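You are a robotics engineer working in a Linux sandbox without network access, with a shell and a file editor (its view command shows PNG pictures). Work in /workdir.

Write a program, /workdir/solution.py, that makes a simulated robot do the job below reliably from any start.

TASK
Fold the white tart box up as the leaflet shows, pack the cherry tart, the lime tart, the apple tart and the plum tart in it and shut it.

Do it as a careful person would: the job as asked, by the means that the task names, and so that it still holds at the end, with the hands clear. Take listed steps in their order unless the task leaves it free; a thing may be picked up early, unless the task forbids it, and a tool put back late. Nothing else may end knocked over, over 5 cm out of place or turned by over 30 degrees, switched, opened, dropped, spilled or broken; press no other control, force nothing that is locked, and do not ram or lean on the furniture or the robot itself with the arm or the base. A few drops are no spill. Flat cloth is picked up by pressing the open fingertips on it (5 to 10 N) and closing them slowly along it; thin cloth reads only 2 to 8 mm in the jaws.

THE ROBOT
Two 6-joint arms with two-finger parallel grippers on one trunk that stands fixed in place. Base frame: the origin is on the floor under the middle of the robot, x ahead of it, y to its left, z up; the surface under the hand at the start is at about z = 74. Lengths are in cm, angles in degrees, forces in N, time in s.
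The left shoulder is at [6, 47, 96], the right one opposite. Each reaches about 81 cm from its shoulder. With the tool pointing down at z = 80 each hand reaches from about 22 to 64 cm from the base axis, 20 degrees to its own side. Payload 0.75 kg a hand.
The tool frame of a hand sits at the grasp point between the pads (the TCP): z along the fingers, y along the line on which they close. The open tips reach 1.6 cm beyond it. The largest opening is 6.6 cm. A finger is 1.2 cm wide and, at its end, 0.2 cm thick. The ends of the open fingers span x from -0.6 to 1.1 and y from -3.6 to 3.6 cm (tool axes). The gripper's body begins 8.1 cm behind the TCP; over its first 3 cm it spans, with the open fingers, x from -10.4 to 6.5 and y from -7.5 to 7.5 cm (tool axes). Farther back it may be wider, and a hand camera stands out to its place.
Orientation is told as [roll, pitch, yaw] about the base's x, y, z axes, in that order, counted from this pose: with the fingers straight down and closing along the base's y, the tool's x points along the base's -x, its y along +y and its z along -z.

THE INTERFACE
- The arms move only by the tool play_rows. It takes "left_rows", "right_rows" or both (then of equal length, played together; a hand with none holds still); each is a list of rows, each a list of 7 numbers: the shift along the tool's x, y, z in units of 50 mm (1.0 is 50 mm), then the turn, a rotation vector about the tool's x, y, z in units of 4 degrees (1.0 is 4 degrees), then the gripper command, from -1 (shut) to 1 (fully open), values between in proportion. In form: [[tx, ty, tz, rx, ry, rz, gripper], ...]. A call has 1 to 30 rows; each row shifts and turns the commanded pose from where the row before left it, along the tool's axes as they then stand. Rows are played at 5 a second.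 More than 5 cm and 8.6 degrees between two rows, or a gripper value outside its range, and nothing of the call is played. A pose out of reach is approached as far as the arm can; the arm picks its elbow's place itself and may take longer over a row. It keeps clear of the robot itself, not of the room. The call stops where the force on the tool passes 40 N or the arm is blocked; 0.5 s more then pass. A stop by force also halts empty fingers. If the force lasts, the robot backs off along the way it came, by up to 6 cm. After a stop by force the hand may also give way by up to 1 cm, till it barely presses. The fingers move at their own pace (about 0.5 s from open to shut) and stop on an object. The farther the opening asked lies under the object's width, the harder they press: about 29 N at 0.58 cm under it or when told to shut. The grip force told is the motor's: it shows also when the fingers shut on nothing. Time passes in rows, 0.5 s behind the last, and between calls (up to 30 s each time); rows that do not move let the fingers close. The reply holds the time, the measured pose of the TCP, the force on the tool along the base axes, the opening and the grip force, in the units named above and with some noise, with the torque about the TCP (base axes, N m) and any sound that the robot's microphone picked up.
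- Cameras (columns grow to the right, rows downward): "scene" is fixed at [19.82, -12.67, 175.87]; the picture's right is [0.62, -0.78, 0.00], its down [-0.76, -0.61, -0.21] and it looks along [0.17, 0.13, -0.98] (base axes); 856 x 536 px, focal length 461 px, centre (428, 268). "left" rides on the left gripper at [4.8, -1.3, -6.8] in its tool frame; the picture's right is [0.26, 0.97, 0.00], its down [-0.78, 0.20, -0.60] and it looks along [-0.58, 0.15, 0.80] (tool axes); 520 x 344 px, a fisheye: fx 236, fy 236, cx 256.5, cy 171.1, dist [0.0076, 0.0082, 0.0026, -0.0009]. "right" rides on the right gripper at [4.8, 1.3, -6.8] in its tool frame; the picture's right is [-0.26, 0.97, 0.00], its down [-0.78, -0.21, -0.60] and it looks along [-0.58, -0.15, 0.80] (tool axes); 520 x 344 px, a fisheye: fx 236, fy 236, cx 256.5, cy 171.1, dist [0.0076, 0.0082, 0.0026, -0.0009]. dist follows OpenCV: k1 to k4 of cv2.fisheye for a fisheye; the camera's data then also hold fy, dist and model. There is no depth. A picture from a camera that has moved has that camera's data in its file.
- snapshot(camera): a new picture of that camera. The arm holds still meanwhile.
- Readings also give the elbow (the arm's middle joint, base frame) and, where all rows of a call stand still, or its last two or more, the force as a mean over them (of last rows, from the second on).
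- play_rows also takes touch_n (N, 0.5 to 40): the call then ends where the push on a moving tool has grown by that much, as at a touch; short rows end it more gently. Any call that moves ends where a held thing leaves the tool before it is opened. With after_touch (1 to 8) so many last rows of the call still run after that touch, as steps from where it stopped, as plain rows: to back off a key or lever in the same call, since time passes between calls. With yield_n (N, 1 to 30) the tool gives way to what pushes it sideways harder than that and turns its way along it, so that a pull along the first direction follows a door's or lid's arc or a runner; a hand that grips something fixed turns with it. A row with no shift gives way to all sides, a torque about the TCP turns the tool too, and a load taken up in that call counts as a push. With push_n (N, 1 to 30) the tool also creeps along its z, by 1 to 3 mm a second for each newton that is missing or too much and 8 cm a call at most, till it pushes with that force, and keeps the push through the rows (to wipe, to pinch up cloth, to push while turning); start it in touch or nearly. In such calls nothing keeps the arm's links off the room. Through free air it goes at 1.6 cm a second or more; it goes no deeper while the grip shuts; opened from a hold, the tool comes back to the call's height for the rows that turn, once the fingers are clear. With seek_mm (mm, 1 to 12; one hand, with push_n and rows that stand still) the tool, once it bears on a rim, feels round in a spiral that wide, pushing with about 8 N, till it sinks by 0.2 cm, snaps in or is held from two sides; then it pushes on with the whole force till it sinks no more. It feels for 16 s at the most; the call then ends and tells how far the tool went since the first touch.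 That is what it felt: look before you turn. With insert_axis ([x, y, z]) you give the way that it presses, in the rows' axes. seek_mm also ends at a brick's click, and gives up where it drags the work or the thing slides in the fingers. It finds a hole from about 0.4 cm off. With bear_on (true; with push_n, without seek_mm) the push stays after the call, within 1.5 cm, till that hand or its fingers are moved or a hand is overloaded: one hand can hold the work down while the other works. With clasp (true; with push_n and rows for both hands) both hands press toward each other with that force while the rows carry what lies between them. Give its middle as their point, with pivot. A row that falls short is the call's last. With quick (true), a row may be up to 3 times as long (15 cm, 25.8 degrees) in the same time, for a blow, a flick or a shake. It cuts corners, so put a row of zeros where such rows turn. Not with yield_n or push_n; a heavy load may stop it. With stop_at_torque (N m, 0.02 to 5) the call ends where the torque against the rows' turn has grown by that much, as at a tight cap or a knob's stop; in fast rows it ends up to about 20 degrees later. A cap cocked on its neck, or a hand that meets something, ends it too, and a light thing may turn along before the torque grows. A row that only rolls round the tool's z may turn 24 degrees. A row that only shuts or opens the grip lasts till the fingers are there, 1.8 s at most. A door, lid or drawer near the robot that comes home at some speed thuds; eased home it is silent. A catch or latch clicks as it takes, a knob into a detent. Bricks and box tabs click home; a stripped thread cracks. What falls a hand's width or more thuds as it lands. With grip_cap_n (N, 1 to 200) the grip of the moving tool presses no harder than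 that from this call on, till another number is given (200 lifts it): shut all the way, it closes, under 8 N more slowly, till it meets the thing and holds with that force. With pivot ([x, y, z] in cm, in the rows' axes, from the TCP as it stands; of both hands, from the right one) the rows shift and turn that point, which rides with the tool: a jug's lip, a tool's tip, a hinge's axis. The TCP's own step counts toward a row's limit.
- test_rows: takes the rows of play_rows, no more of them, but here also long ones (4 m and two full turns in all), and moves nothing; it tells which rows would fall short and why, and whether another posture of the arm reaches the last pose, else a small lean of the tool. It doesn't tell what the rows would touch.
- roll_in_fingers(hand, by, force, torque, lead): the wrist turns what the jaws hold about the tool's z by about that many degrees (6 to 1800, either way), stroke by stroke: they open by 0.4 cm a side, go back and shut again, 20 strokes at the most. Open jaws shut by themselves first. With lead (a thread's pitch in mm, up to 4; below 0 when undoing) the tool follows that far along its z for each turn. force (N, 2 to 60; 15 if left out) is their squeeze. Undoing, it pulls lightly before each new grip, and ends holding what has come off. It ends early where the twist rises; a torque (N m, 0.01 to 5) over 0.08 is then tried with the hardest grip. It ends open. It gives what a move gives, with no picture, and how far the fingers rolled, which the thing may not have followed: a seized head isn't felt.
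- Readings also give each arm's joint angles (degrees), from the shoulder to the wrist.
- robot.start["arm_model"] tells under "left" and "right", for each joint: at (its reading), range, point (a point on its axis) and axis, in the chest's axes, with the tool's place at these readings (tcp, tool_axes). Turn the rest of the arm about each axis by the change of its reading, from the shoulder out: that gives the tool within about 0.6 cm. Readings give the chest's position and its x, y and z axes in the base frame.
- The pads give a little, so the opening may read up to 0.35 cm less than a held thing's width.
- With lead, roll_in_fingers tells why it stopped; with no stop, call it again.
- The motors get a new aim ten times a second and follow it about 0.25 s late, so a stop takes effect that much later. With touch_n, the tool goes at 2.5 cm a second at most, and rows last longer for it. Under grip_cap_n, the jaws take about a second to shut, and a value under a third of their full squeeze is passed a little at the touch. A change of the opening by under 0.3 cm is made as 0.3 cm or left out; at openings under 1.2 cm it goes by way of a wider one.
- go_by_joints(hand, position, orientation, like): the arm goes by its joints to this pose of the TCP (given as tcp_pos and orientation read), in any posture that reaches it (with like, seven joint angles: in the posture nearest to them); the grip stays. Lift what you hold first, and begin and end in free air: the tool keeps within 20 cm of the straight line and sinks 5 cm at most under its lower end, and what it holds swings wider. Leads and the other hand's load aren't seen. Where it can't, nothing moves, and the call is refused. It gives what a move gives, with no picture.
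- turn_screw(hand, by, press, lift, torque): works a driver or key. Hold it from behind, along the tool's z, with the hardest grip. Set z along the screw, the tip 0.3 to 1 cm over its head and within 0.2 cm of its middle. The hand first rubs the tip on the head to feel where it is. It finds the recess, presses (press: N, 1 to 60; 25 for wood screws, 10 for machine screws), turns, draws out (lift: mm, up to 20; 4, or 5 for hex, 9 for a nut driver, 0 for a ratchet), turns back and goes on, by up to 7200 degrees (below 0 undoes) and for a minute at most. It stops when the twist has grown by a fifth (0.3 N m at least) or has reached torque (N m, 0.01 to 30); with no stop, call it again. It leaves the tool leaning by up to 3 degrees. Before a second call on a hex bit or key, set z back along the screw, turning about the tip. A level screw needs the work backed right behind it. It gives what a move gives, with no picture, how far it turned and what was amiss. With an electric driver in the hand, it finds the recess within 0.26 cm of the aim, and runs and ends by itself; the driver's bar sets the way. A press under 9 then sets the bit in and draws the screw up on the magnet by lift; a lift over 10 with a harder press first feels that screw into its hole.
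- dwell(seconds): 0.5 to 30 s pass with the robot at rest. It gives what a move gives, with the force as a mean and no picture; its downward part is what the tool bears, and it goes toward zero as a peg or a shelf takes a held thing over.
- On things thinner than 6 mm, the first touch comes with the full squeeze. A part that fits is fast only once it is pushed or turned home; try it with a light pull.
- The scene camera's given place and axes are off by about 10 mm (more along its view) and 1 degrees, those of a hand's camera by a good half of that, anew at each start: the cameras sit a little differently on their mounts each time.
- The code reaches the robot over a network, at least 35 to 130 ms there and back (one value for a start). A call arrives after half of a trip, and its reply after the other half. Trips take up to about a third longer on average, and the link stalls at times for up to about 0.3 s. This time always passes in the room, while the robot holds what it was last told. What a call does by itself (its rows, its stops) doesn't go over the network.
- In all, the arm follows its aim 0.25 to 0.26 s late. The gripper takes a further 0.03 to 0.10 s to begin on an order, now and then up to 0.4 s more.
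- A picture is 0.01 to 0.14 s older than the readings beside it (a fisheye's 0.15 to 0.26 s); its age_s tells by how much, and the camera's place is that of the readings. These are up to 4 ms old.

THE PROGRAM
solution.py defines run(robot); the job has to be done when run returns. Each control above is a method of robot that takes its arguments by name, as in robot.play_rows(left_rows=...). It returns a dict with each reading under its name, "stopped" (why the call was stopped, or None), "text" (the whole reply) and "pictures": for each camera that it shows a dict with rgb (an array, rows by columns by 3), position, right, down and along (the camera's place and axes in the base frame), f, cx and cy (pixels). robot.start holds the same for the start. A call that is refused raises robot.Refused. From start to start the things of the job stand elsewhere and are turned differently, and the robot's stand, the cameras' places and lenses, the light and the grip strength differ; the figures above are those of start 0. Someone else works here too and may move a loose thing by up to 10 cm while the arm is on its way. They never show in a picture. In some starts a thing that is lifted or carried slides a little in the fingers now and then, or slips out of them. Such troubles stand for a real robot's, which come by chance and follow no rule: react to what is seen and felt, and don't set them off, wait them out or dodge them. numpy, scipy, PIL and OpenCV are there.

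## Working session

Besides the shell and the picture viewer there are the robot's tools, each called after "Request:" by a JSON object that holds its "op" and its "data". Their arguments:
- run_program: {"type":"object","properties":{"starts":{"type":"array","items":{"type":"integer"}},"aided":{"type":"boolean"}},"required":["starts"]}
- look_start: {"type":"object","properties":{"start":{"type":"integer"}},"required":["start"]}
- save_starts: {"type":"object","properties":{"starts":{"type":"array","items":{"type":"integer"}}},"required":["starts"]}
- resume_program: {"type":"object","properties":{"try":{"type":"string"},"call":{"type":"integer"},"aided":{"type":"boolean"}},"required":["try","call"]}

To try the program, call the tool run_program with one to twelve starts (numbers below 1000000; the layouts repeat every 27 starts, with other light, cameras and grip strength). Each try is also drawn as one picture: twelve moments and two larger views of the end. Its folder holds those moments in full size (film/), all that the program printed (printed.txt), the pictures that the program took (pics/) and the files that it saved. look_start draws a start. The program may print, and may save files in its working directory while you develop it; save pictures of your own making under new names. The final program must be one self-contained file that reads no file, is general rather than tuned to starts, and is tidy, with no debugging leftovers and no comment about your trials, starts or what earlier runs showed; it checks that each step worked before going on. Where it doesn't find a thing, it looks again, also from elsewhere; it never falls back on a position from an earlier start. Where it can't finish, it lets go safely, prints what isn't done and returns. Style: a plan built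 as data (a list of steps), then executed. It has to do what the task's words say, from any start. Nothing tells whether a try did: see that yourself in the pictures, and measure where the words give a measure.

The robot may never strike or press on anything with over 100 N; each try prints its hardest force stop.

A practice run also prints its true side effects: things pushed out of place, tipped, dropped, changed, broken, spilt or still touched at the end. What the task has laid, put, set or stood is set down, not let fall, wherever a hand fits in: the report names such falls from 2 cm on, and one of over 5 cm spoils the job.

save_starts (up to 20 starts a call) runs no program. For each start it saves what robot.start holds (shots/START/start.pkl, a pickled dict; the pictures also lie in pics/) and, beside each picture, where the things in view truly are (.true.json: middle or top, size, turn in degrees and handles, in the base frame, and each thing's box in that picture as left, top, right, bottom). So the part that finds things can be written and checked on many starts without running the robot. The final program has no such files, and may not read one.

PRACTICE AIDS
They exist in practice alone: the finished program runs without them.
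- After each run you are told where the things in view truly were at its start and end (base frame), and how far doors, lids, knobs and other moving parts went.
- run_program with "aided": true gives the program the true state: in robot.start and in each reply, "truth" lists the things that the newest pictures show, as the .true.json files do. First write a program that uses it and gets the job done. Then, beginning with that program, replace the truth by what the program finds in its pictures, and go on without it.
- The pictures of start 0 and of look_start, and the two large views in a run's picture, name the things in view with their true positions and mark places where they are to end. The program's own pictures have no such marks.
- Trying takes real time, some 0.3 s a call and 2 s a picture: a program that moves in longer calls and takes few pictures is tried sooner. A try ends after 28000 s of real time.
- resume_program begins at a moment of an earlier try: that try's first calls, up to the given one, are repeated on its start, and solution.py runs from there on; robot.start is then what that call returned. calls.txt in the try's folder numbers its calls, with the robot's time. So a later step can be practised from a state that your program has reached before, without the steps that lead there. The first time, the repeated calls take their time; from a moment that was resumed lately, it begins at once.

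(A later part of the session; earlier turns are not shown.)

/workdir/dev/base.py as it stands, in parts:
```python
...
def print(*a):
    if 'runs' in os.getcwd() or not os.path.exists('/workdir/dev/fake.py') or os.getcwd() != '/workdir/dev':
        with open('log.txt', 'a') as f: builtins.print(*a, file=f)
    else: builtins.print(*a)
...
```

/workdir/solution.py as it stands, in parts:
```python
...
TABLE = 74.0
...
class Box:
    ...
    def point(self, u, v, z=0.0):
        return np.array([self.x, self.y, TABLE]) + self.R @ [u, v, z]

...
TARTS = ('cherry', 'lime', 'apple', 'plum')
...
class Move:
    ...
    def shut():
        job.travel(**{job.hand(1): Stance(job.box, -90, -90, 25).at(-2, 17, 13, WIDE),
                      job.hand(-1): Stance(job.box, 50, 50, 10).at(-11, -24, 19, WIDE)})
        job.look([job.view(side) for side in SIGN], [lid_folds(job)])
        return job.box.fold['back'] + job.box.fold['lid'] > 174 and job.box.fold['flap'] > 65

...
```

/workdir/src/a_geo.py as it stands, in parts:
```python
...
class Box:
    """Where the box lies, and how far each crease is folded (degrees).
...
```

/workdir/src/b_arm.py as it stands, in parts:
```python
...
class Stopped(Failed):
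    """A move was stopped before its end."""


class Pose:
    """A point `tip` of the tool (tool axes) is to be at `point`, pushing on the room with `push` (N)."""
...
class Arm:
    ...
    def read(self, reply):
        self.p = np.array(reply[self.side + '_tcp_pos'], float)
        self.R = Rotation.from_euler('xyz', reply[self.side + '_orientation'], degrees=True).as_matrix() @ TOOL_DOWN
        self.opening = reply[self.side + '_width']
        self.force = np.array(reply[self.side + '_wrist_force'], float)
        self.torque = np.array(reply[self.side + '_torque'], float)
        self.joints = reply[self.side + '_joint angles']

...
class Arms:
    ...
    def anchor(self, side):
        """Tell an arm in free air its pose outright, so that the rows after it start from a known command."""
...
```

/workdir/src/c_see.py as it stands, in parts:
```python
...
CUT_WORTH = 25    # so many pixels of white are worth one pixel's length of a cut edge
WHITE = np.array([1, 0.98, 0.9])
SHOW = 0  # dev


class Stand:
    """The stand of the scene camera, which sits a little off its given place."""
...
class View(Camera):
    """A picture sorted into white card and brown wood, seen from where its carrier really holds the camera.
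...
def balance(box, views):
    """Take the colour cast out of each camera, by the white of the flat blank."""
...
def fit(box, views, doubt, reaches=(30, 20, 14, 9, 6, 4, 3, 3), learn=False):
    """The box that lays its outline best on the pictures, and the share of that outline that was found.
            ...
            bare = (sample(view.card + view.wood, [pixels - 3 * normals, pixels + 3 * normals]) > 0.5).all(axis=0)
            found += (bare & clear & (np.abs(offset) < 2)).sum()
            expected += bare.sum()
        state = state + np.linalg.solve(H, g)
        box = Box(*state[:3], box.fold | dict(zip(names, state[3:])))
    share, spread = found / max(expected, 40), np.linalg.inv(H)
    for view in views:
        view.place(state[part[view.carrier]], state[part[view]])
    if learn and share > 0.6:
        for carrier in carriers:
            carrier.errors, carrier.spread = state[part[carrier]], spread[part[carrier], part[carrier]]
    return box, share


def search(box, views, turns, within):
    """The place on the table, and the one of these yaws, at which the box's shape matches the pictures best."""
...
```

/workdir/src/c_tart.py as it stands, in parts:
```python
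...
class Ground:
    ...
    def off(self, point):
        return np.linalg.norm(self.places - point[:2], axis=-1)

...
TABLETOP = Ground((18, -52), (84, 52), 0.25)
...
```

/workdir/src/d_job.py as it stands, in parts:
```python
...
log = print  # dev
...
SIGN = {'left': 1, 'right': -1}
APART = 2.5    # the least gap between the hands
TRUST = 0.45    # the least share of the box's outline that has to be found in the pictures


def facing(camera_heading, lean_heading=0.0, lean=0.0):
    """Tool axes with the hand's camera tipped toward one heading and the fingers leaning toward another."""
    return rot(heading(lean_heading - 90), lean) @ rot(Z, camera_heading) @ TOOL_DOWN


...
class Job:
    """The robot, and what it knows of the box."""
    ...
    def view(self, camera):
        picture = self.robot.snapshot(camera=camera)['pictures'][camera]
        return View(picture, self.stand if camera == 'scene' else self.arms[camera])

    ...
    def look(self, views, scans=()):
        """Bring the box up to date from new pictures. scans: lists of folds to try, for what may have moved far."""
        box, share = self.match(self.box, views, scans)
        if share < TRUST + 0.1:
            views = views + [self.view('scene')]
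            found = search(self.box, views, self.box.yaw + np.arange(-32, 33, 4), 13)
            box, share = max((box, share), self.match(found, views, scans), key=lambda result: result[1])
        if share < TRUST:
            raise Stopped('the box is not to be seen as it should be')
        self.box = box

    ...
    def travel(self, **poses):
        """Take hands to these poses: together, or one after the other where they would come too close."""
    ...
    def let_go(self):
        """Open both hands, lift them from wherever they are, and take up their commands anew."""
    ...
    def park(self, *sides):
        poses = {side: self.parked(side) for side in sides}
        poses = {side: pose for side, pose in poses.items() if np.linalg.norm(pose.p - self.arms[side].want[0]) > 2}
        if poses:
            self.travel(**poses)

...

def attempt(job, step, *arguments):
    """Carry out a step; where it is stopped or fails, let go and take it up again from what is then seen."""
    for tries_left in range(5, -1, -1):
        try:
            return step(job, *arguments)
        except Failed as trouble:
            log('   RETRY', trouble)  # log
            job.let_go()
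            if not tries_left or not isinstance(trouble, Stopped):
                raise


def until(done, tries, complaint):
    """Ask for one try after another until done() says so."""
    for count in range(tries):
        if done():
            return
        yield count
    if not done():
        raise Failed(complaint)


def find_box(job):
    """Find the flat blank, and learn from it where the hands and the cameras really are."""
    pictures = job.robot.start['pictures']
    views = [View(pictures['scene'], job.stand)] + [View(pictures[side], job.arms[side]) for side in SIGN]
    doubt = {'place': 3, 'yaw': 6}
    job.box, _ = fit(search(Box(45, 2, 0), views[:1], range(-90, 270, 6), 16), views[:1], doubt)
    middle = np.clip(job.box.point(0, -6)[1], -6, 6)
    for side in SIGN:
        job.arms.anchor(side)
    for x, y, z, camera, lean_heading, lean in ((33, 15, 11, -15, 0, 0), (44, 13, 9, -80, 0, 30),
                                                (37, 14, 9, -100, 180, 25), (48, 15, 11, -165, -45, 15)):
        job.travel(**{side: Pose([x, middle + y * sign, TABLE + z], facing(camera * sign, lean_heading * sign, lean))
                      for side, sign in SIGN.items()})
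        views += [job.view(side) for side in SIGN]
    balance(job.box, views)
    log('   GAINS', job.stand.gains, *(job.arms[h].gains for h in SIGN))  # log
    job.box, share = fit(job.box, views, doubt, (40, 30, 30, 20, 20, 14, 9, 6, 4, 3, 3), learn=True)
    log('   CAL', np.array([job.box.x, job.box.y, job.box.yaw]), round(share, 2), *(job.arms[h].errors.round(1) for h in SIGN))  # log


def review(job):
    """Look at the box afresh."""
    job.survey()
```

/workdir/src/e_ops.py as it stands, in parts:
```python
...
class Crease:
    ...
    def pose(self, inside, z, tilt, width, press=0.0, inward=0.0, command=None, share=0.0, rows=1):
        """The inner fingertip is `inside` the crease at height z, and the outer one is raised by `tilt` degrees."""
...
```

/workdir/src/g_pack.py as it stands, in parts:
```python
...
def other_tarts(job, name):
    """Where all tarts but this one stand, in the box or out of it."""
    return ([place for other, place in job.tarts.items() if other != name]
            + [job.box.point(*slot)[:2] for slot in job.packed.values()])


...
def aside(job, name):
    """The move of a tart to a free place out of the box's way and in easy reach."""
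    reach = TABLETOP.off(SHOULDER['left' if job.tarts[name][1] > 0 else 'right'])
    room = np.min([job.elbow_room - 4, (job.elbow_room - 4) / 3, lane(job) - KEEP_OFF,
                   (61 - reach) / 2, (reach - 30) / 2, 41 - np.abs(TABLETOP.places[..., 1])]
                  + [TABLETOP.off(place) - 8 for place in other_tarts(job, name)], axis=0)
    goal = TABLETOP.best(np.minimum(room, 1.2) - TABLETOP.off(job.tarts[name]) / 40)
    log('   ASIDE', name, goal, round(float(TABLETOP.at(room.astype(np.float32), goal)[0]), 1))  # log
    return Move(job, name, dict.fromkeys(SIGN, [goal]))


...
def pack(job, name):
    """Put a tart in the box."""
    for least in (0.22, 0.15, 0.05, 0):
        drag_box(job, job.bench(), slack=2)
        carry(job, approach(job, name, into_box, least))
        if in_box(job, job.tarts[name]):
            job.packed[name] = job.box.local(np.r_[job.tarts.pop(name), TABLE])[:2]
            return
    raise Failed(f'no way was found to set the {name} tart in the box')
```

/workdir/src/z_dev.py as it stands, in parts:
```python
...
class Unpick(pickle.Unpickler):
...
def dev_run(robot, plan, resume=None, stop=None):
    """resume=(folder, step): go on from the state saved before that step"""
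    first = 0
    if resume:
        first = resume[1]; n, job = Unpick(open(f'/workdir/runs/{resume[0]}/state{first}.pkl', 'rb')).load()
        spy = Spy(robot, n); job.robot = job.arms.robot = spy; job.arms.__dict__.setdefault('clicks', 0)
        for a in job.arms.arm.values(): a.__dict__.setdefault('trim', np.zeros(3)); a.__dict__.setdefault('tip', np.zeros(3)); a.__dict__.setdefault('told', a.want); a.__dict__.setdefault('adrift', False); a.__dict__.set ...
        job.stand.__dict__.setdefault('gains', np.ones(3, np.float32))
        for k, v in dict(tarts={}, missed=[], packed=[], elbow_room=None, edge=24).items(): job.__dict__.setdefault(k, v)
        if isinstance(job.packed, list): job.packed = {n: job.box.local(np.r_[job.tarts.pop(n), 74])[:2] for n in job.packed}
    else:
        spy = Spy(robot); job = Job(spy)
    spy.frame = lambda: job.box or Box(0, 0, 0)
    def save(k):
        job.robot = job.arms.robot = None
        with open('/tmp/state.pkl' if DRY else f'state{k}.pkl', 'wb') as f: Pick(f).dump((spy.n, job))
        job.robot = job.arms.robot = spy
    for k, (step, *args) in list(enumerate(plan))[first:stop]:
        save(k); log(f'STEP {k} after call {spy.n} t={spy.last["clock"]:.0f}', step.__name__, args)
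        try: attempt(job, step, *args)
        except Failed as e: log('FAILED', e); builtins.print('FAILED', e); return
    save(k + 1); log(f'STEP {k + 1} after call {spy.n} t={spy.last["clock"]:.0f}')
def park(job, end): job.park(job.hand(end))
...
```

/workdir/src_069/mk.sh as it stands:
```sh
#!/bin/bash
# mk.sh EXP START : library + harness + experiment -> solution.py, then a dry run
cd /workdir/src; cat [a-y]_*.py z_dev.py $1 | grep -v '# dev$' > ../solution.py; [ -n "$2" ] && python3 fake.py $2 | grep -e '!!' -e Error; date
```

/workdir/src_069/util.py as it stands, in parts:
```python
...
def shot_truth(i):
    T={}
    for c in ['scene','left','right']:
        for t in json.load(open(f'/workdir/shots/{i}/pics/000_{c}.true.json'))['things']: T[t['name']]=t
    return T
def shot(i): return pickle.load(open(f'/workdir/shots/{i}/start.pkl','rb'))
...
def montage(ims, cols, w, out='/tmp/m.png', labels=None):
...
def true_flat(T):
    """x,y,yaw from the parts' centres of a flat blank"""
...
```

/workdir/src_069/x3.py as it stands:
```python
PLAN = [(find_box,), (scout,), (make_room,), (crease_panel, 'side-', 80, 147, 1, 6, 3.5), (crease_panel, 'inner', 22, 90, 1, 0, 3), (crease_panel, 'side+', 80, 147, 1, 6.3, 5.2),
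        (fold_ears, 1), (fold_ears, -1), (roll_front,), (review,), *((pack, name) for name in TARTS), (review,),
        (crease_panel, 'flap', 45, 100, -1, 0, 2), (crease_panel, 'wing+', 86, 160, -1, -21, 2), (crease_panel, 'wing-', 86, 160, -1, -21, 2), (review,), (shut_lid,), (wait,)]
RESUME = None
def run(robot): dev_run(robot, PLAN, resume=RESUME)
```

```bash
cd /workdir/src; for f in ../runs/0[4-6]*/log.txt; do grep -H CAL $f | sed -E 's/.*runs\/([^/]*)\/log.txt: +CAL \[[^]]*\] ([0-9.]+).*/\2 \1/'; done | sort -n | head -12; cat > t48.py <<'E'
from d_job import *
from util import *
import time
for n in range(27):
    S=shot(n); v=[View(S['pictures']['scene'],Stand())]; t=time.time()
    b=search(Box(45,0,0),v,range(-90,270,6),24); dt=time.time()-t
    b,sh=fit(b,v,{'place':3,'yaw':6}); T=true_flat(shot_truth(n))
    print(n,np.array([b.x-T[0],b.y-T[1],(b.yaw-T[2]+180)%360-180]).round(1),round(sh,2),round(dt,1),end=' | ')
E
python3 t48.py
```

```text
0.69 064_start17
0.7 068_start17
0.71 057_start21
0.71 058_start21
0.71 060_start21
0.72 069_start13
0.73 061_start17
0.73 062_start17
0.75 062_start2
0.76 061_start2
0.77 064_start2
0.77 068_start2
0 [ 1.4 -0.8  0.6] 0.88 0.6 | 1 [ 1.7  0.  -0.1] 0.99 0.5 | 2 [ 0.6 -1.5 -0.2] 0.93 0.5 | 3 [1.7 1.5 0.9] 0.97 0.5 | 4 [-0.3  0.4  1. ] 0.91 0.5 | 5 [ 1.1 -0.4 -0.5] 0.94 0.5 | 6 [ 1.4  0.  -0.8] 0.92 0.6 | 7 [ 1.  -2.2  0.7] 0.93 0.6 | 8 [0.3 0.3 0.1] 0.98 0.6 | 9 [ 2.3 -0.6 -0.4] 0.76 0.6 | 10 [-1.1  0.7 -0.6] 0.92 0.6 | 11 [0.6 0.4 0.6] 0.94 0.6 | 12 [ 0.8  1.2 -0.3] 0.76 0.6 | 13 [-0.6  1.5 -0.2] 0.86 0.6 | 14 [ 0.8 -0.1 -0.6] 0.76 0.5 | 15 [-0.1 -0.3 -0.3] 0.97 0.5 | 16 [-0.3 -1.   1.1] 0.99 0.5 | 17 [ 1.5  1.  -0.2] 0.77 0.6 | 18 [0.8 2.3 0.5] 0.85 0.6 | 19 [ 0.1  1.9 -1. ] 0.99 0.5 | 20 [ 1.7 -2.1 -0.1] 0.98 0.6 | 21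 [ 1.4  0.2 -0.1] 0.88 0.6 | 22 [ 2.8  0.5 -0.2] 0.96 0.5 | 23 [ 1.   0.1 -0.7] 0.96 0.5 | 24 [0.8 1.4 0.5] 0.98 0.6 | 25 [ 1.4  1.5 -1.2] 0.96 0.6 | 26 [-0.1 -0.4 -0.5] 0.8 0.6 | 
```

```bash
cd /workdir/src; python3 - <<'E'
def sub(f,a,b):
    s=open(f).read(); assert s.count(a)==1,(f,s.count(a),a); open(f,'w').write(s.replace(a,b))
s=open('d_job.py').read()
i=s.index('def attempt('); j=s.index('def until(')
s=s[:i]+s[j:]
s=s[:s.index('def find_box(job):')]+'''def find_box(job):
    """Find the flat blank, and learn from it where the hands and the cameras really are."""
    if job.box is not None:
        job.park(*SIGN)
    views = [job.view(camera) for camera in ('scene', *SIGN)]
    doubt = {'place': 3, 'yaw': 6}
    job.box, _ = fit(search(Box(45, 0, 0), views[:1], range(-90, 270, 6), 24), views[:1], doubt)
    middle = np.clip(job.box.point(0, -6)[1], -6, 6)
    for side in SIGN:
        job.arms.anchor(side)
    for x, y, z, camera, lean_heading, lean in ((33, 15, 11, -15, 0, 0), (44, 13, 9, -80, 0, 30),
                                                (37, 14, 9, -100, 180, 25), (48, 15, 11, -165, -45, 15)):
        job.travel(**{side: Pose([x, middle + y * sign, TABLE + z], facing(camera * sign, lean_heading * sign, lean))
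                      for side, sign in SIGN.items()})
        views += [job.view(side) for side in SIGN]
    balance(job.box, views)
    log('   GAINS', job.stand.gains, *(job.arms[h].gains for h in SIGN))  # log
    job.box, share = fit(job.box, views, doubt, (40, 30, 30, 20, 20, 14, 9, 6, 4, 3, 3), learn=True)
    log('   CAL', np.array([job.box.x, job.box.y, job.box.yaw]), round(share, 2), *(job.arms[h].errors.round(1) for h in SIGN))  # log
    if share < SURE:
        raise Stopped('the flat blank is not to be seen')
'''
s=s.replace("TRUST = 0.45    # the least share of the box's outline that has to be found in the pictures\n","")
s=s.replace("if share < TRUST + 0.1:","if share < SURE:")
open('d_job.py','w').write(s)
sub('c_see.py','''WHITE = np.array([1, 0.98, 0.9])
''','''WHITE = np.array([1, 0.98, 0.9])
SURE, TRUST = 0.55, 0.45    # the share of the box's outline that is found in a good fit, and in the poorest usable one
''')
sub('c_see.py','if learn and share > 0.6:','if learn and share >= SURE:')
sub('b_arm.py','''    """A move was stopped before its end."""''','''    """A step was cut short by something that another try may get round."""''')
open('i_plan.py','w').write('''from h_lid import *  # dev


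# ---------------------------------------------------------------- the plan

RETRIES = 5


class Step:
    """One entry of the plan: what is to be done, the function that does it, and that function's settings."""

    def __init__(self, task, action, **settings):
        self.task, self.action, self.settings = task, action, settings


PLAN = [
    Step('find the blank', find_box),
    Step('find the tarts', scout),
    Step('make room round the blank', make_room),
    Step('fold up the near side', crease_panel, name='side-', rest=80, peak=147, end=1, station=6, shift=3.5),
    Step('ease the crease of the inner wall', crease_panel, name='inner', rest=22, peak=90, end=1, station=0, shift=3),
    Step('fold up the far side', crease_panel, name='side+', rest=80, peak=147, end=1, station=6.3, shift=5.2),
    Step('turn in the front ears', fold_ears, end=1),
    Step('turn in the back ears', fold_ears, end=-1),
    Step('roll the front wall over the ears', roll_front),
    Step('look at the empty box', Job.survey),
    *(Step(f'pack the {name} tart', pack, name=name) for name in TARTS),
    Step('look at the packed box', Job.survey),
    Step('fold the flap', crease_panel, name='flap', rest=45, peak=100, end=-1, station=0, shift=2),
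    Step('fold the far wing', crease_panel, name='wing+', rest=86, peak=160, end=-1, station=-21, shift=2),
    Step('fold the near wing', crease_panel, name='wing-', rest=86, peak=160, end=-1, station=-21, shift=2),
    Step('look at the open lid', Job.survey),
    Step('shut the lid', shut_lid),
]


def attempt(job, step):
    """Carry out a step; where it is cut short, let go and take it up again from what is then seen."""
    for _ in range(RETRIES):
        try:
            return step.action(job, **step.settings)
        except Stopped as trouble:
            print(f'Trying again to {step.task}: {trouble}')
            log('   RETRY', trouble)  # log
            job.let_go()
    return step.action(job, **step.settings)


def run(robot):
    job = Job(robot)
    for index, step in enumerate(PLAN):
        try:
            attempt(job, step)
        except (Failed, robot.Refused) as trouble:
            print(f'Giving up: {trouble}. Not done:', '; '.join(left.task for left in PLAN[index:]))
            job.let_go()
            return
    print('The box is folded, packed and shut.')
''')
sub('z_dev.py','''    for k, (step, *args) in list(enumerate(plan))[first:stop]:
        save(k); log(f'STEP {k} after call {spy.n} t={spy.last["clock"]:.0f}', step.__name__, args)
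        try: attempt(job, step, *args)
        except Failed as e: log('FAILED', e); builtins.print('FAILED', e); return
''','''    for k, step in list(enumerate(plan))[first:stop]:
        save(k); log(f'STEP {k} after call {spy.n} t={spy.last["clock"]:.0f}', step.action.__name__, list(step.settings.values()))
        try: attempt(job, step)
        except Failed as e: log('FAILED', e); builtins.print('FAILED', e); job.let_go(); return
''')
open('x3.py','w').write('''RESUME = None
def run(robot): dev_run(robot, PLAN + [Step('wait', wait)], resume=RESUME)
''')
open('final.sh','w').write('''#!/bin/bash
# final.sh : the finished program -> solution.py
cd /workdir/src; cat [a-y]_*.py | grep -v '# dev$\\|# log$' > ../solution.py; python3 lint.py; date
''')
open('lint.py','w').write('''import ast,re,builtins,symtable
s=open('/workdir/solution.py').read(); t=ast.parse(s)
print(len(s.split('\\n')),'lines; longest',max(map(len,s.split('\\n'))), 'triple blanks',s.count('\\n\\n\\n\\n'))
top=set()
for n in t.body:
    if isinstance(n,(ast.FunctionDef,ast.ClassDef)): top.add(n.name)
    elif isinstance(n,ast.Assign): top|={x.id for x in ast.walk(n) if isinstance(x,ast.Name) and isinstance(x.ctx,ast.Store)}
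    elif isinstance(n,(ast.Import,ast.ImportFrom)): top|={a.asname or a.name for a in n.names}
loads={x.id for x in ast.walk(t) if isinstance(x,ast.Name) and isinstance(x.ctx,ast.Load)}
attrs={x.attr for x in ast.walk(t) if isinstance(x,ast.Attribute) and isinstance(x.ctx,ast.Load)}
print('unused top',top-loads-{'run'})
print('unused methods/attrs',({f.name for c in t.body if isinstance(c,ast.ClassDef) for f in c.body if isinstance(f,ast.FunctionDef)}|{x.attr for x in ast.walk(t) if isinstance(x,ast.Attribute) and isinstance(x.ctx,ast.Store)})-attrs-{'__init__','__getitem__'})
def walk(tab):
    for y in tab.get_symbols():
        if y.is_global() and y.is_referenced() and y.get_name() not in top and not hasattr(builtins,y.get_name()): print('UNDEFINED',y.get_name(),tab.get_name())
        if tab.get_type()=='function' and y.is_local() and not y.is_referenced() and y.get_name() not in('_','self','.0') and not any(y.get_name() in c.get_frees() for c in tab.get_children() if c.get_type()=='function'): print('unused local',y.get_name(),tab.get_name())
    for c in tab.get_children(): walk(c)
walk(symtable.symtable(s,'s','exec'))
print(re.findall(r'.*(?:log\\(|truth|SHOW|imwrite|open\\().*',s))
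''')
E
chmod +x final.sh; ./final.sh; python3 fake.py 0 | tail -3; ./mk.sh x3.py 0; python3 fake.py 15 | tail -2
```

```text
1853 lines; longest 120 triple blanks 0
unused top set()
unused methods/attrs set()
unused local names distance
unused local step route
unused local turn route
unused local q0 route
unused local q1 route
unused local step go
unused local turn go
unused local p camera_pose
unused local R camera_pose
unused local wood find_edges
unused local box balance
unused local points balance
unused local panel fit
unused local wide search
unused local name sweep
unused local middle find_box
unused local x find_box
unused local y find_box
unused local z find_box
unused local camera find_box
unused local lean_heading find_box
unused local lean find_box
unused local press drag_box
unused local friction drag_box
unused local pressing drag_box
unused local lifting raise_front
unused local x scout
unused local y scout
unused local camera scout
unused local name other_tarts
unused local lean best_grasp
unused local ahead best_grasp
unused local flap lid_folds
['        logs = sample(np.log(view.smooth + 12), pixels)', '        usual = np.median(np.log(view.smooth[view.wood >= min(view.wood.max(), 0.9)] + 12), axis=0)']
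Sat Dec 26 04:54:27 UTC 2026
Giving up: no way was found to set the lime tart in the box. Not done: pack the lime tart; pack the apple tart; pack the plum tart; look at the packed box; fold the flap; fold the far wing; fold the near wing; look at the open lid; shut the lid
!! sim time 745.0000000000006
!! rows 381 de1f04c148dce0947a53f74c3ad72086
!! sim time 745.0000000000006
!! rows 381 de1f04c148dce0947a53f74c3ad72086
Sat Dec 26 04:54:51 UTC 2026
!! sim time 1119.2000000000019
!! rows 593 80ba132af21eddd2b9a905cd2417ea38
```

```bash
cd /workdir/src; python3 fake.py 0 | grep 'TART\|ASIDE\|ENDING\|EDGE' | cut -c1-200; ls room*.png; python3 - <<'E'
import cv2,glob,numpy as np
fs=sorted(glob.glob('/workdir/runs/069*/room*.png'))+sorted(glob.glob('/workdir/src/room*.png'))[-1:]
from util import *
montage([np.array(Image.open(f).convert('RGB')) for f in fs],4,330,labels=[f[-22:] for f in fs])
E
```

```text
   TARTS {'cherry': array([44., 38.]), 'lime': array([ 33.5, -30.5]), 'apple': array([30.5, 34.5]), 'plum': array([ 58.75, -30.25])} {'cherry': 9.0, 'lime': 9.0, 'apple': 9.0, 'plum': 9.0}
   ASIDE lime [ 62.25 -23.  ] -0.1
   TART lime right lean 10 looks 34 19 merit 0.82 [ 33.5 -30.5] [ 33.5 -30.5] -> [ 62.25 -23.  ]
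   TART cherry left lean 0 looks -60 -90 merit 0.69 [44. 38.] [44. 38.] -> [37.65  5.1 ]
   ENDING 0.69 -90 [37.65  5.1 ]
   ASIDE lime [ 59.   -21.25] 1.0
   TART lime right lean 15 looks 30 30 merit 0.89 [ 62.25 -23.  ] [ 62.25 -23.  ] -> [ 59.   -21.25]
   ASIDE lime [ 59.   -21.25] 1.0
   TART lime right lean 20 looks -30 0 merit 0.8 [ 62.25 -23.  ] [ 62.25 -23.  ] -> [ 59.   -21.25]
   ASIDE lime [ 59.   -21.25] 1.0
   TART lime right lean 25 looks 75 15 merit 0.84 [ 62.25 -23.  ] [ 62.25 -23.  ] -> [ 59.   -21.25]
   ASIDE lime [ 59.   -21.25] 1.0
   TART lime right lean 30 looks 15 30 merit 0.8 [ 62.25 -23.  ] [ 62.25 -23.  ] -> [ 59.   -21.25]
   TART lime right lean 5 looks 60 90 merit 0.36 [ 59.   -21.25] [ 59.   -21.25] -> [37.65 -1.4 ]
   TART lime right lean 5 looks 0 90 merit 0.36 [ 59.   -21.25] [ 59.   -21.25] -> [37.65 -1.4 ]
   ASIDE lime [ 59.   -21.25] 1.0
   TART lime right lean 25 looks 15 15 merit 0.84 [ 59.   -21.25] [ 59.   -21.25] -> [ 59.   -21.25]
   ASIDE lime [ 59.   -21.25] 1.0
   TART lime right lean 25 looks 15 15 merit 0.84 [ 59.   -21.25] [ 59.   -21.25] -> [ 59.   -21.25]
   ASIDE lime [ 59.   -21.25] 1.0
   TART lime right lean 25 looks 15 15 merit 0.84 [ 59.   -21.25] [ 59.   -21.25] -> [ 59.   -21.25]
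   ASIDE lime [ 59.   -21.25] 1.0
   TART lime right lean 25 looks 15 15 merit 0.84 [ 59.   -21.25] [ 59.   -21.25] -> [ 59.   -21.25]
room9.png
(1320, 836)
```

View /tmp/m.png

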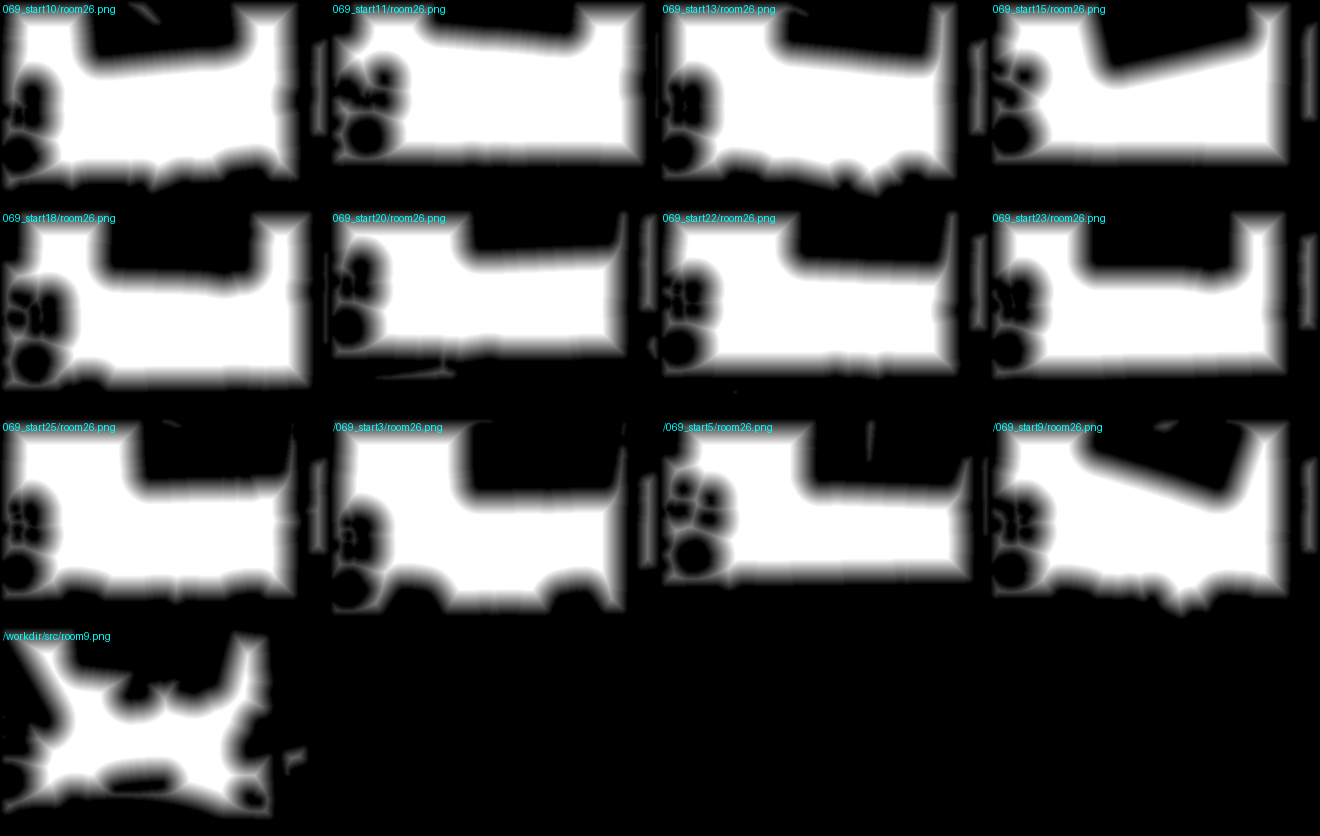

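```bash
cd /workdir/src; python3 - <<'E'
def sub(f,a,b):
    s=open(f).read(); assert s.count(a)==1,(f,s.count(a),a); open(f,'w').write(s.replace(a,b))
sub('g_pack.py','''                  + [TABLETOP.off(place) - 8 for place in other_tarts(job, name)], axis=0)
''','''                  + [TABLETOP.off(place) - 8 for place in other_tarts(job, name)]
                  + [TABLETOP.off(pose.p) / 2 - 2 for pose in job.missed], axis=0)
''')
sub('g_pack.py','(0.22, 0.15, 0.05, 0)','(0.22, 0.15, 0.05, -0.1)')
E
./mk.sh x3.py 0 | tail -3; python3 fake.py 0 | grep 'TART \|ASIDE\|FAIL' | cut -c1-150; rm -f room*.png
```

```text
!! sim time 694.2000000000003
!! rows 346 2ba9c32f8c3ea977b63c8414e1a1499d
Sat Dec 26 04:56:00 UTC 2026
   ASIDE lime [ 62.25 -23.  ] -0.1
   TART lime right lean 10 looks 34 19 merit 0.82 [ 33.5 -30.5] [ 33.5 -30.5] -> [ 62.25 -23.  ]
   TART cherry left lean 0 looks -60 -90 merit 0.69 [44. 38.] [44. 38.] -> [37.65  5.1 ]
   ASIDE lime [ 59.   -21.25] 1.0
   TART lime right lean 15 looks 30 30 merit 0.89 [ 62.25 -23.  ] [ 62.25 -23.  ] -> [ 59.   -21.25]
   ASIDE lime [ 58.75 -19.  ] 0.6
   TART lime right lean 20 looks -30 15 merit 0.85 [ 62.25 -23.  ] [ 62.25 -23.  ] -> [ 58.75 -19.  ]
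   ASIDE lime [ 58.75 -19.  ] 0.6
   TART lime right lean 25 looks 75 30 merit 0.89 [ 62.25 -23.  ] [ 62.25 -23.  ] -> [ 58.75 -19.  ]
   ASIDE lime [ 58.75 -19.  ] 0.6
   TART lime right lean 30 looks 15 30 merit 0.88 [ 62.25 -23.  ] [ 62.25 -23.  ] -> [ 58.75 -19.  ]
   TART lime right lean 5 looks 45 90 merit 0.36 [ 58.75 -19.  ] [ 58.75 -19.  ] -> [37.65 -1.4 ]
   ASIDE lime [ 57.75 -14.75] 0.0
   TART lime right lean 25 looks 30 30 merit 0.89 [ 58.75 -19.  ] [ 58.75 -19.  ] -> [ 57.75 -14.75]
   ASIDE lime [ 57.75 -14.75] 0.0
   TART lime right lean 15 looks 15 15 merit 0.82 [ 57.75 -14.75] [ 57.75 -14.75] -> [ 57.75 -14.75]
   ASIDE lime [ 55.25 -10.75] -0.1
   TART lime right lean 20 looks 90 45 merit 0.87 [ 57.75 -14.75] [ 57.75 -14.75] -> [ 55.25 -10.75]
FAILED the lime tart is not in the jaws
FAILED the lime tart is not in the jaws
```

Request:
{"op": "run_program", "data": {"starts": [1105,1088,1080,1081,1082,1084,1086,1087,1092,1094,1096,1097], "aided": true}}

```text
start 1105: the program ran to its end; ended at 927 s after 655 calls; force stops 0; side effects: none; picture: runs/070_start1105/film.png
truly, at the start (base frame, cm): white tart box middle [42.2, -8.0, 74.1], turned -148.0 degrees; cherry tart middle [36.2, 24.1, 74.9], turned 113.0 degrees; white tart box inside top [42.3, -8.1, 74.3], turned -148.0 degrees; lime tart middle [34.6, -35.3, 74.9], turned -97.0 degrees; apple tart middle [57.0, 22.7, 74.9], turned -1.0 degrees; plum tart middle [51.3, -39.9, 74.9], turned 74.0 degrees; white tart box right back ear middle [38.8, -22.7, 74.1], turned to 0.0 degrees (shut 90.0, open 0.0); white tart box right side middle [33.1, -13.7, 74.1], turned to -0.0 degrees (shut 90.0, open 0.0); white tart box back wall middle [47.9, -17.0,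 74.1], turned to -0.0 degrees (shut 90.0, open 0.0); white tart box right lid wing middle [45.3, -31.1, 74.1], turned to 0.0 degrees (shut 90.0, open 0.0); white tart box lid middle [53.3, -25.7, 74.1], turned to 0.0 degrees (shut 90.0, open 0.0); white tart box right front ear middle [27.4, -4.5, 74.1], turned to -0.0 degrees (shut 90.0, open 0.0); white tart box inner wall middle [33.4, 6.0, 74.1], turned to -0.0 degrees (shut 90.0, open 0.0); white tart box wall top middle [34.9, 3.6, 74.1], turned to -0.0 degrees (shut 90.0, open 0.0); white tart box front wall middle [36.5, 1.1, 74.1], turned to -0.0 degrees (shut 90.0, open 0.0); white tart box left back ear middle [56.9, -11.3, 74.1], turned to 0.0 degrees (shut 90.0, open 0.0)
truly, at the end (base frame, cm): white tart box inside top [40.3, 2.4, 74.3], turned -179.0 degrees; white tart box wall top middle [40.2, 10.4, 79.3], turned to 86.3 degrees (shut 90.0, open 0.0); white tart box front wall middle [40.2, 10.7, 76.7], turned to 89.5 degrees (shut 90.0, open 0.0); white tart box inner wall middle [40.2, 10.0, 76.8], turned to 92.9 degrees (shut 90.0, open 0.0); white tart box lid flap middle [40.2, 9.6, 76.5], turned to 85.7 degrees (shut 90.0, open 0.0); white tart box lid middle [40.3, 1.9, 78.9], turned to 94.1 degrees (shut 90.0, open 0.0); white tart box right side middle [32.2, 2.5, 76.7], turned to 89.6 degrees (shut 90.0, open 0.0); white tart box right lid wing middle [32.6, 2.0, 77.0], turned to 90.2 degrees (shut 90.0, open 0.0); white tart box left side middle [48.5, 2.7, 76.7], turned to 89.6 degrees (shut 90.0, open 0.0); white tart box back wall middle [40.4, -5.7, 76.7], turned to 88.2 degrees (shut 90.0, open 0.0); drain bung middle [46.8, 42.0, 77.1], turned -90.0 degrees; press spindle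 middle [52.8, 42.0, 78.3], turned -90.0 degrees; spindle holder middle [49.8, 42.0, 75.2], turned -90.0 degrees; pressing plate middle [49.8, 53.0, 79.5], turned -90.0 degrees; basket handle middle [55.0, -46.8, 80.6], turned 0.0 degrees; basket handle middle [55.0, -51.2, 80.6], turned 0.0 degrees
truly, parts that move: white tart box right back ear turns from 90 (shut) to 0 (open) degrees: 0 at the start, -24.9 to 172 on the way, 90.5 at the end; white tart box right side turns from 90 (shut) to 0 (open) degrees: -0 at the start, -0 to 145.4 on the way, 89.6 at the end; white tart box back wall turns from 90 (shut) to 0 (open) degrees: -0 at the start, -0.8 to 90.6 on the way, 88.2 at the end; white tart box right lid wing turns from 90 (shut) to 0 (open) degrees: 0 at the start, 0 to 161.6 on the way, 90.2 at the end; white tart box lid turns from 90 (shut) to 0 (open) degrees: 0 at the start, -0.3 to 94.1 on the way, 94.1 at the end; white tart box right front ear turns from 90 (shut) to 0 (open) degrees: -0 at the start, -24.9 to 172 on the way, 89.6 at the end; white tart box inner wall turns from 90 (shut) to 0 (open) degrees: -0 at the start, -0 to 122.7 on the way, 92.9 at the end; white tart box wall top turns from 90 (shut) to 0 (open) degrees: -0 at the start, -0 to 87.3 on the way, 86.3 at the end

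start 1088: the program ran to its end; ended at 996 s after 694 calls; force stops 0; side effects: none; picture: runs/070_start1088/film.png
truly, at the start (base frame, cm): white tart box middle [51.2, 0.2, 74.1], turned 175.0 degrees; cherry tart middle [36.0, 28.2, 74.9], turned 167.0 degrees; white tart box inside top [51.2, 0.1, 74.3], turned 175.0 degrees; lime tart middle [65.6, -33.4, 74.9], turned 61.0 degrees; apple tart middle [47.0, 25.3, 74.9], turned -4.0 degrees; plum tart middle [38.6, -37.9, 74.9], turned 130.0 degrees; white tart box right lid wing middle [39.8, -20.1, 74.1], turned to 0.0 degrees (shut 90.0, open 0.0); white tart box right back ear middle [39.7, -9.5, 74.1], turned to 0.0 degrees (shut 90.0, open 0.0); white tart box lid middle [49.4, -20.6, 74.1], turned to 0.0 degrees (shut 90.0, open 0.0); white tart box back wall middle [50.3, -10.5, 74.1], turned to -0.0 degrees (shut 90.0, open 0.0); white tart box lid flap middle [48.6, -30.3, 74.1], turned to 0.0 degrees (shut 90.0, open 0.0); white tart box right front ear middle [41.5, 11.9, 74.1], turned to -0.0 degrees (shut 90.0, open 0.0); white tart box right side middle [40.6, 1.1, 74.1], turned to -0.0 degrees (shut 90.0, open 0.0); white tart box left lid wing middle [59.0, -21.8, 74.1], turned to 0.0 degrees (shut 90.0, open 0.0); white tart box front wall middle [52.2, 10.9, 74.1], turned to -0.0 degrees (shut 90.0, open 0.0); white tart box wall top middle [52.4, 13.8, 74.1], turned to -0.0 degrees (shut 90.0, open 0.0)
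truly, at the end (base frame, cm): white tart box inside top [41.0, 2.0, 74.3], turned 177.0 degrees; white tart box wall top middle [41.3, 10.0, 79.3], turned to 87.0 degrees (shut 90.0, open 0.0); white tart box front wall middle [41.3, 10.3, 76.7], turned to 89.4 degrees (shut 90.0, open 0.0); white tart box inner wall middle [41.3, 9.6, 76.8], turned to 92.2 degrees (shut 90.0, open 0.0); white tart box lid middle [40.9, 1.4, 79.0], turned to 94.0 degrees (shut 90.0, open 0.0); white tart box right side middle [32.8, 2.5, 76.7], turned to 89.5 degrees (shut 90.0, open 0.0); white tart box right lid wing middle [33.3, 2.1, 77.0], turned to 90.0 degrees (shut 90.0, open 0.0); drain bung middle [46.8, 37.0, 77.1], turned -90.0 degrees; white tart box left side middle [49.1, 1.8, 76.7], turned to 89.5 degrees (shut 90.0, open 0.0); press spindle middle [52.8, 37.0, 78.3], turned -90.0 degrees; spindle holder middle [49.8, 37.0, 75.2], turned -90.0 degrees; hand wheel middle [35.3, 39.8, 75.7], turned -90.0 degrees; white tart box back wall middle [40.6, -6.1, 76.7], turned to 87.6 degrees (shut 90.0, open 0.0); pressing plate middle [49.8, 48.0, 79.5], turned -90.0 degrees; thumb nut middle [39.3, 50.5, 74.7], turned -90.0 degrees; basket handle middle [55.0, -51.8, 80.6], turned 0.0 degrees
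truly, parts that move: white tart box right lid wing turns from 90 (shut) to 0 (open) degrees: 0 at the start, 0 to 160.7 on the way, 90 at the end; white tart box right back ear turns from 90 (shut) to 0 (open) degrees: 0 at the start, -25.9 to 172 on the way, 89.5 at the end; white tart box lid turns from 90 (shut) to 0 (open) degrees: 0 at the start, -0.4 to 94 on the way, 94 at the end; white tart box back wall turns from 90 (shut) to 0 (open) degrees: -0 at the start, -0.2 to 90.6 on the way, 87.6 at the end; white tart box lid flap turns from 90 (shut) to 0 (open) degrees: 0 at the start, 0 to 111.3 on the way, 85.7 at the end; white tart box right front ear turns from 90 (shut) to 0 (open) degrees: -0 at the start, -25.7 to 172 on the way, 89.6 at the end; white tart box right side turns from 90 (shut) to 0 (open) degrees: -0 at the start, -0 to 145 on the way, 89.5 at the end; white tart box left lid wing turns from 90 (shut) to 0 (open) degrees: 0 at the start, 0 to 160.5 on the way, 91.4 at the end
Trying again to pack the plum tart: the plum tart is not under the hand

start 1080: the program ran to its end; ended at 985 s after 682 calls; force stops 0; side effects: none; picture: runs/070_start1080/film.png
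truly, at the start (base frame, cm): white tart box middle [47.6, 12.5, 74.1], turned -176.0 degrees; cherry tart middle [43.9, 37.9, 74.9], turned -152.0 degrees; white tart box inside top [47.6, 12.4, 74.3], turned -176.0 degrees; lime tart middle [33.6, -30.4, 74.9], turned -63.0 degrees; apple tart middle [30.5, 34.5, 74.9], turned -79.0 degrees; plum tart middle [58.9, -30.3, 74.9], turned -46.0 degrees; white tart box wall top middle [46.6, 26.1, 74.1], turned to -0.0 degrees (shut 90.0, open 0.0); white tart box inner wall middle [46.4, 29.0, 74.1], turned to -0.0 degrees (shut 90.0, open 0.0); white tart box front wall middle [46.8, 23.2, 74.1], turned to -0.0 degrees (shut 90.0, open 0.0); white tart box right front ear middle [36.1, 22.5, 74.1], turned to -0.0 degrees (shut 90.0, open 0.0); white tart box right side middle [36.9, 11.7, 74.1], turned to -0.0 degrees (shut 90.0, open 0.0); white tart box left front ear middle [57.5, 24.1, 74.1], turned to -0.0 degrees (shut 90.0, open 0.0); drain bung middle [46.8, 47.0, 77.1], turned -90.0 degrees; press spindle middle [52.8, 47.0, 78.3], turned -90.0 degrees; spindle holder middle [49.8, 47.0, 75.2], turned -90.0 degrees; white tart box left side middle [58.3, 13.3, 74.1], turned to -0.0 degrees (shut 90.0, open 0.0)
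truly, at the end (base frame, cm): white tart box inside top [39.6, 3.2, 74.3], turned -179.0 degrees; white tart box wall top middle [39.4, 11.3, 79.3], turned to 81.4 degrees (shut 90.0, open 0.0); white tart box front wall middle [39.4, 11.6, 76.7], turned to 89.5 degrees (shut 90.0, open 0.0); white tart box inner wall middle [39.4, 10.9, 76.8], turned to 97.7 degrees (shut 90.0, open 0.0); white tart box lid middle [39.6, 2.8, 78.9], turned to 94.0 degrees (shut 90.0, open 0.0); white tart box right side middle [31.4, 3.2, 76.7], turned to 89.6 degrees (shut 90.0, open 0.0); white tart box right lid wing middle [31.9, 2.8, 76.9], turned to 89.7 degrees (shut 90.0, open 0.0); white tart box left side middle [47.8, 3.6, 76.7], turned to 89.6 degrees (shut 90.0, open 0.0); white tart box back wall middle [39.8, -4.8, 76.7], turned to 88.4 degrees (shut 90.0, open 0.0); drain bung middle [46.8, 47.0, 77.1], turned -90.0 degrees; press spindle middle [52.8, 47.0, 78.3], turned -90.0 degrees; hand wheel middle [35.3, 49.8, 75.7], turned -90.0 degrees; spindle holder middle [49.8, 47.0, 75.2], turned -90.0 degrees; basket handle middle [55.0, -41.8, 80.6], turned 0.0 degrees; basket handle middle [55.0, -46.2, 80.6], turned 0.0 degrees; handle holder middle [55.0, -44.0, 75.1], turned 0.0 degrees
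truly, parts that move: white tart box wall top turns from 90 (shut) to 0 (open) degrees: -0 at the start, -0 to 82 on the way, 81.4 at the end; white tart box inner wall turns from 90 (shut) to 0 (open) degrees: -0 at the start, -0 to 137.9 on the way, 97.7 at the end; white tart box front wall turns from 90 (shut) to 0 (open) degrees: -0 at the start, -0.2 to 90.6 on the way, 89.5 at the end; white tart box right front ear turns from 90 (shut) to 0 (open) degrees: -0 at the start, -42.2 to 172 on the way, 89.6 at the end; white tart box right side turns from 90 (shut) to 0 (open) degrees: -0 at the start, -0 to 150 on the way, 89.6 at the end; white tart box left front ear turns from 90 (shut) to 0 (open) degrees: -0 at the start, -16.5 to 172 on the way, 89.6 at the end; white tart box left side turns from 90 (shut) to 0 (open) degrees: -0 at the start, -0 to 142.3 on the way, 89.6 at the end; white tart box right lid wing turns from 90 (shut) to 0 (open) degrees: 0 at the start, 0 to 160.6 on the way, 89.7 at the end
Trying again to pack the apple tart: the apple tart is not under the hand

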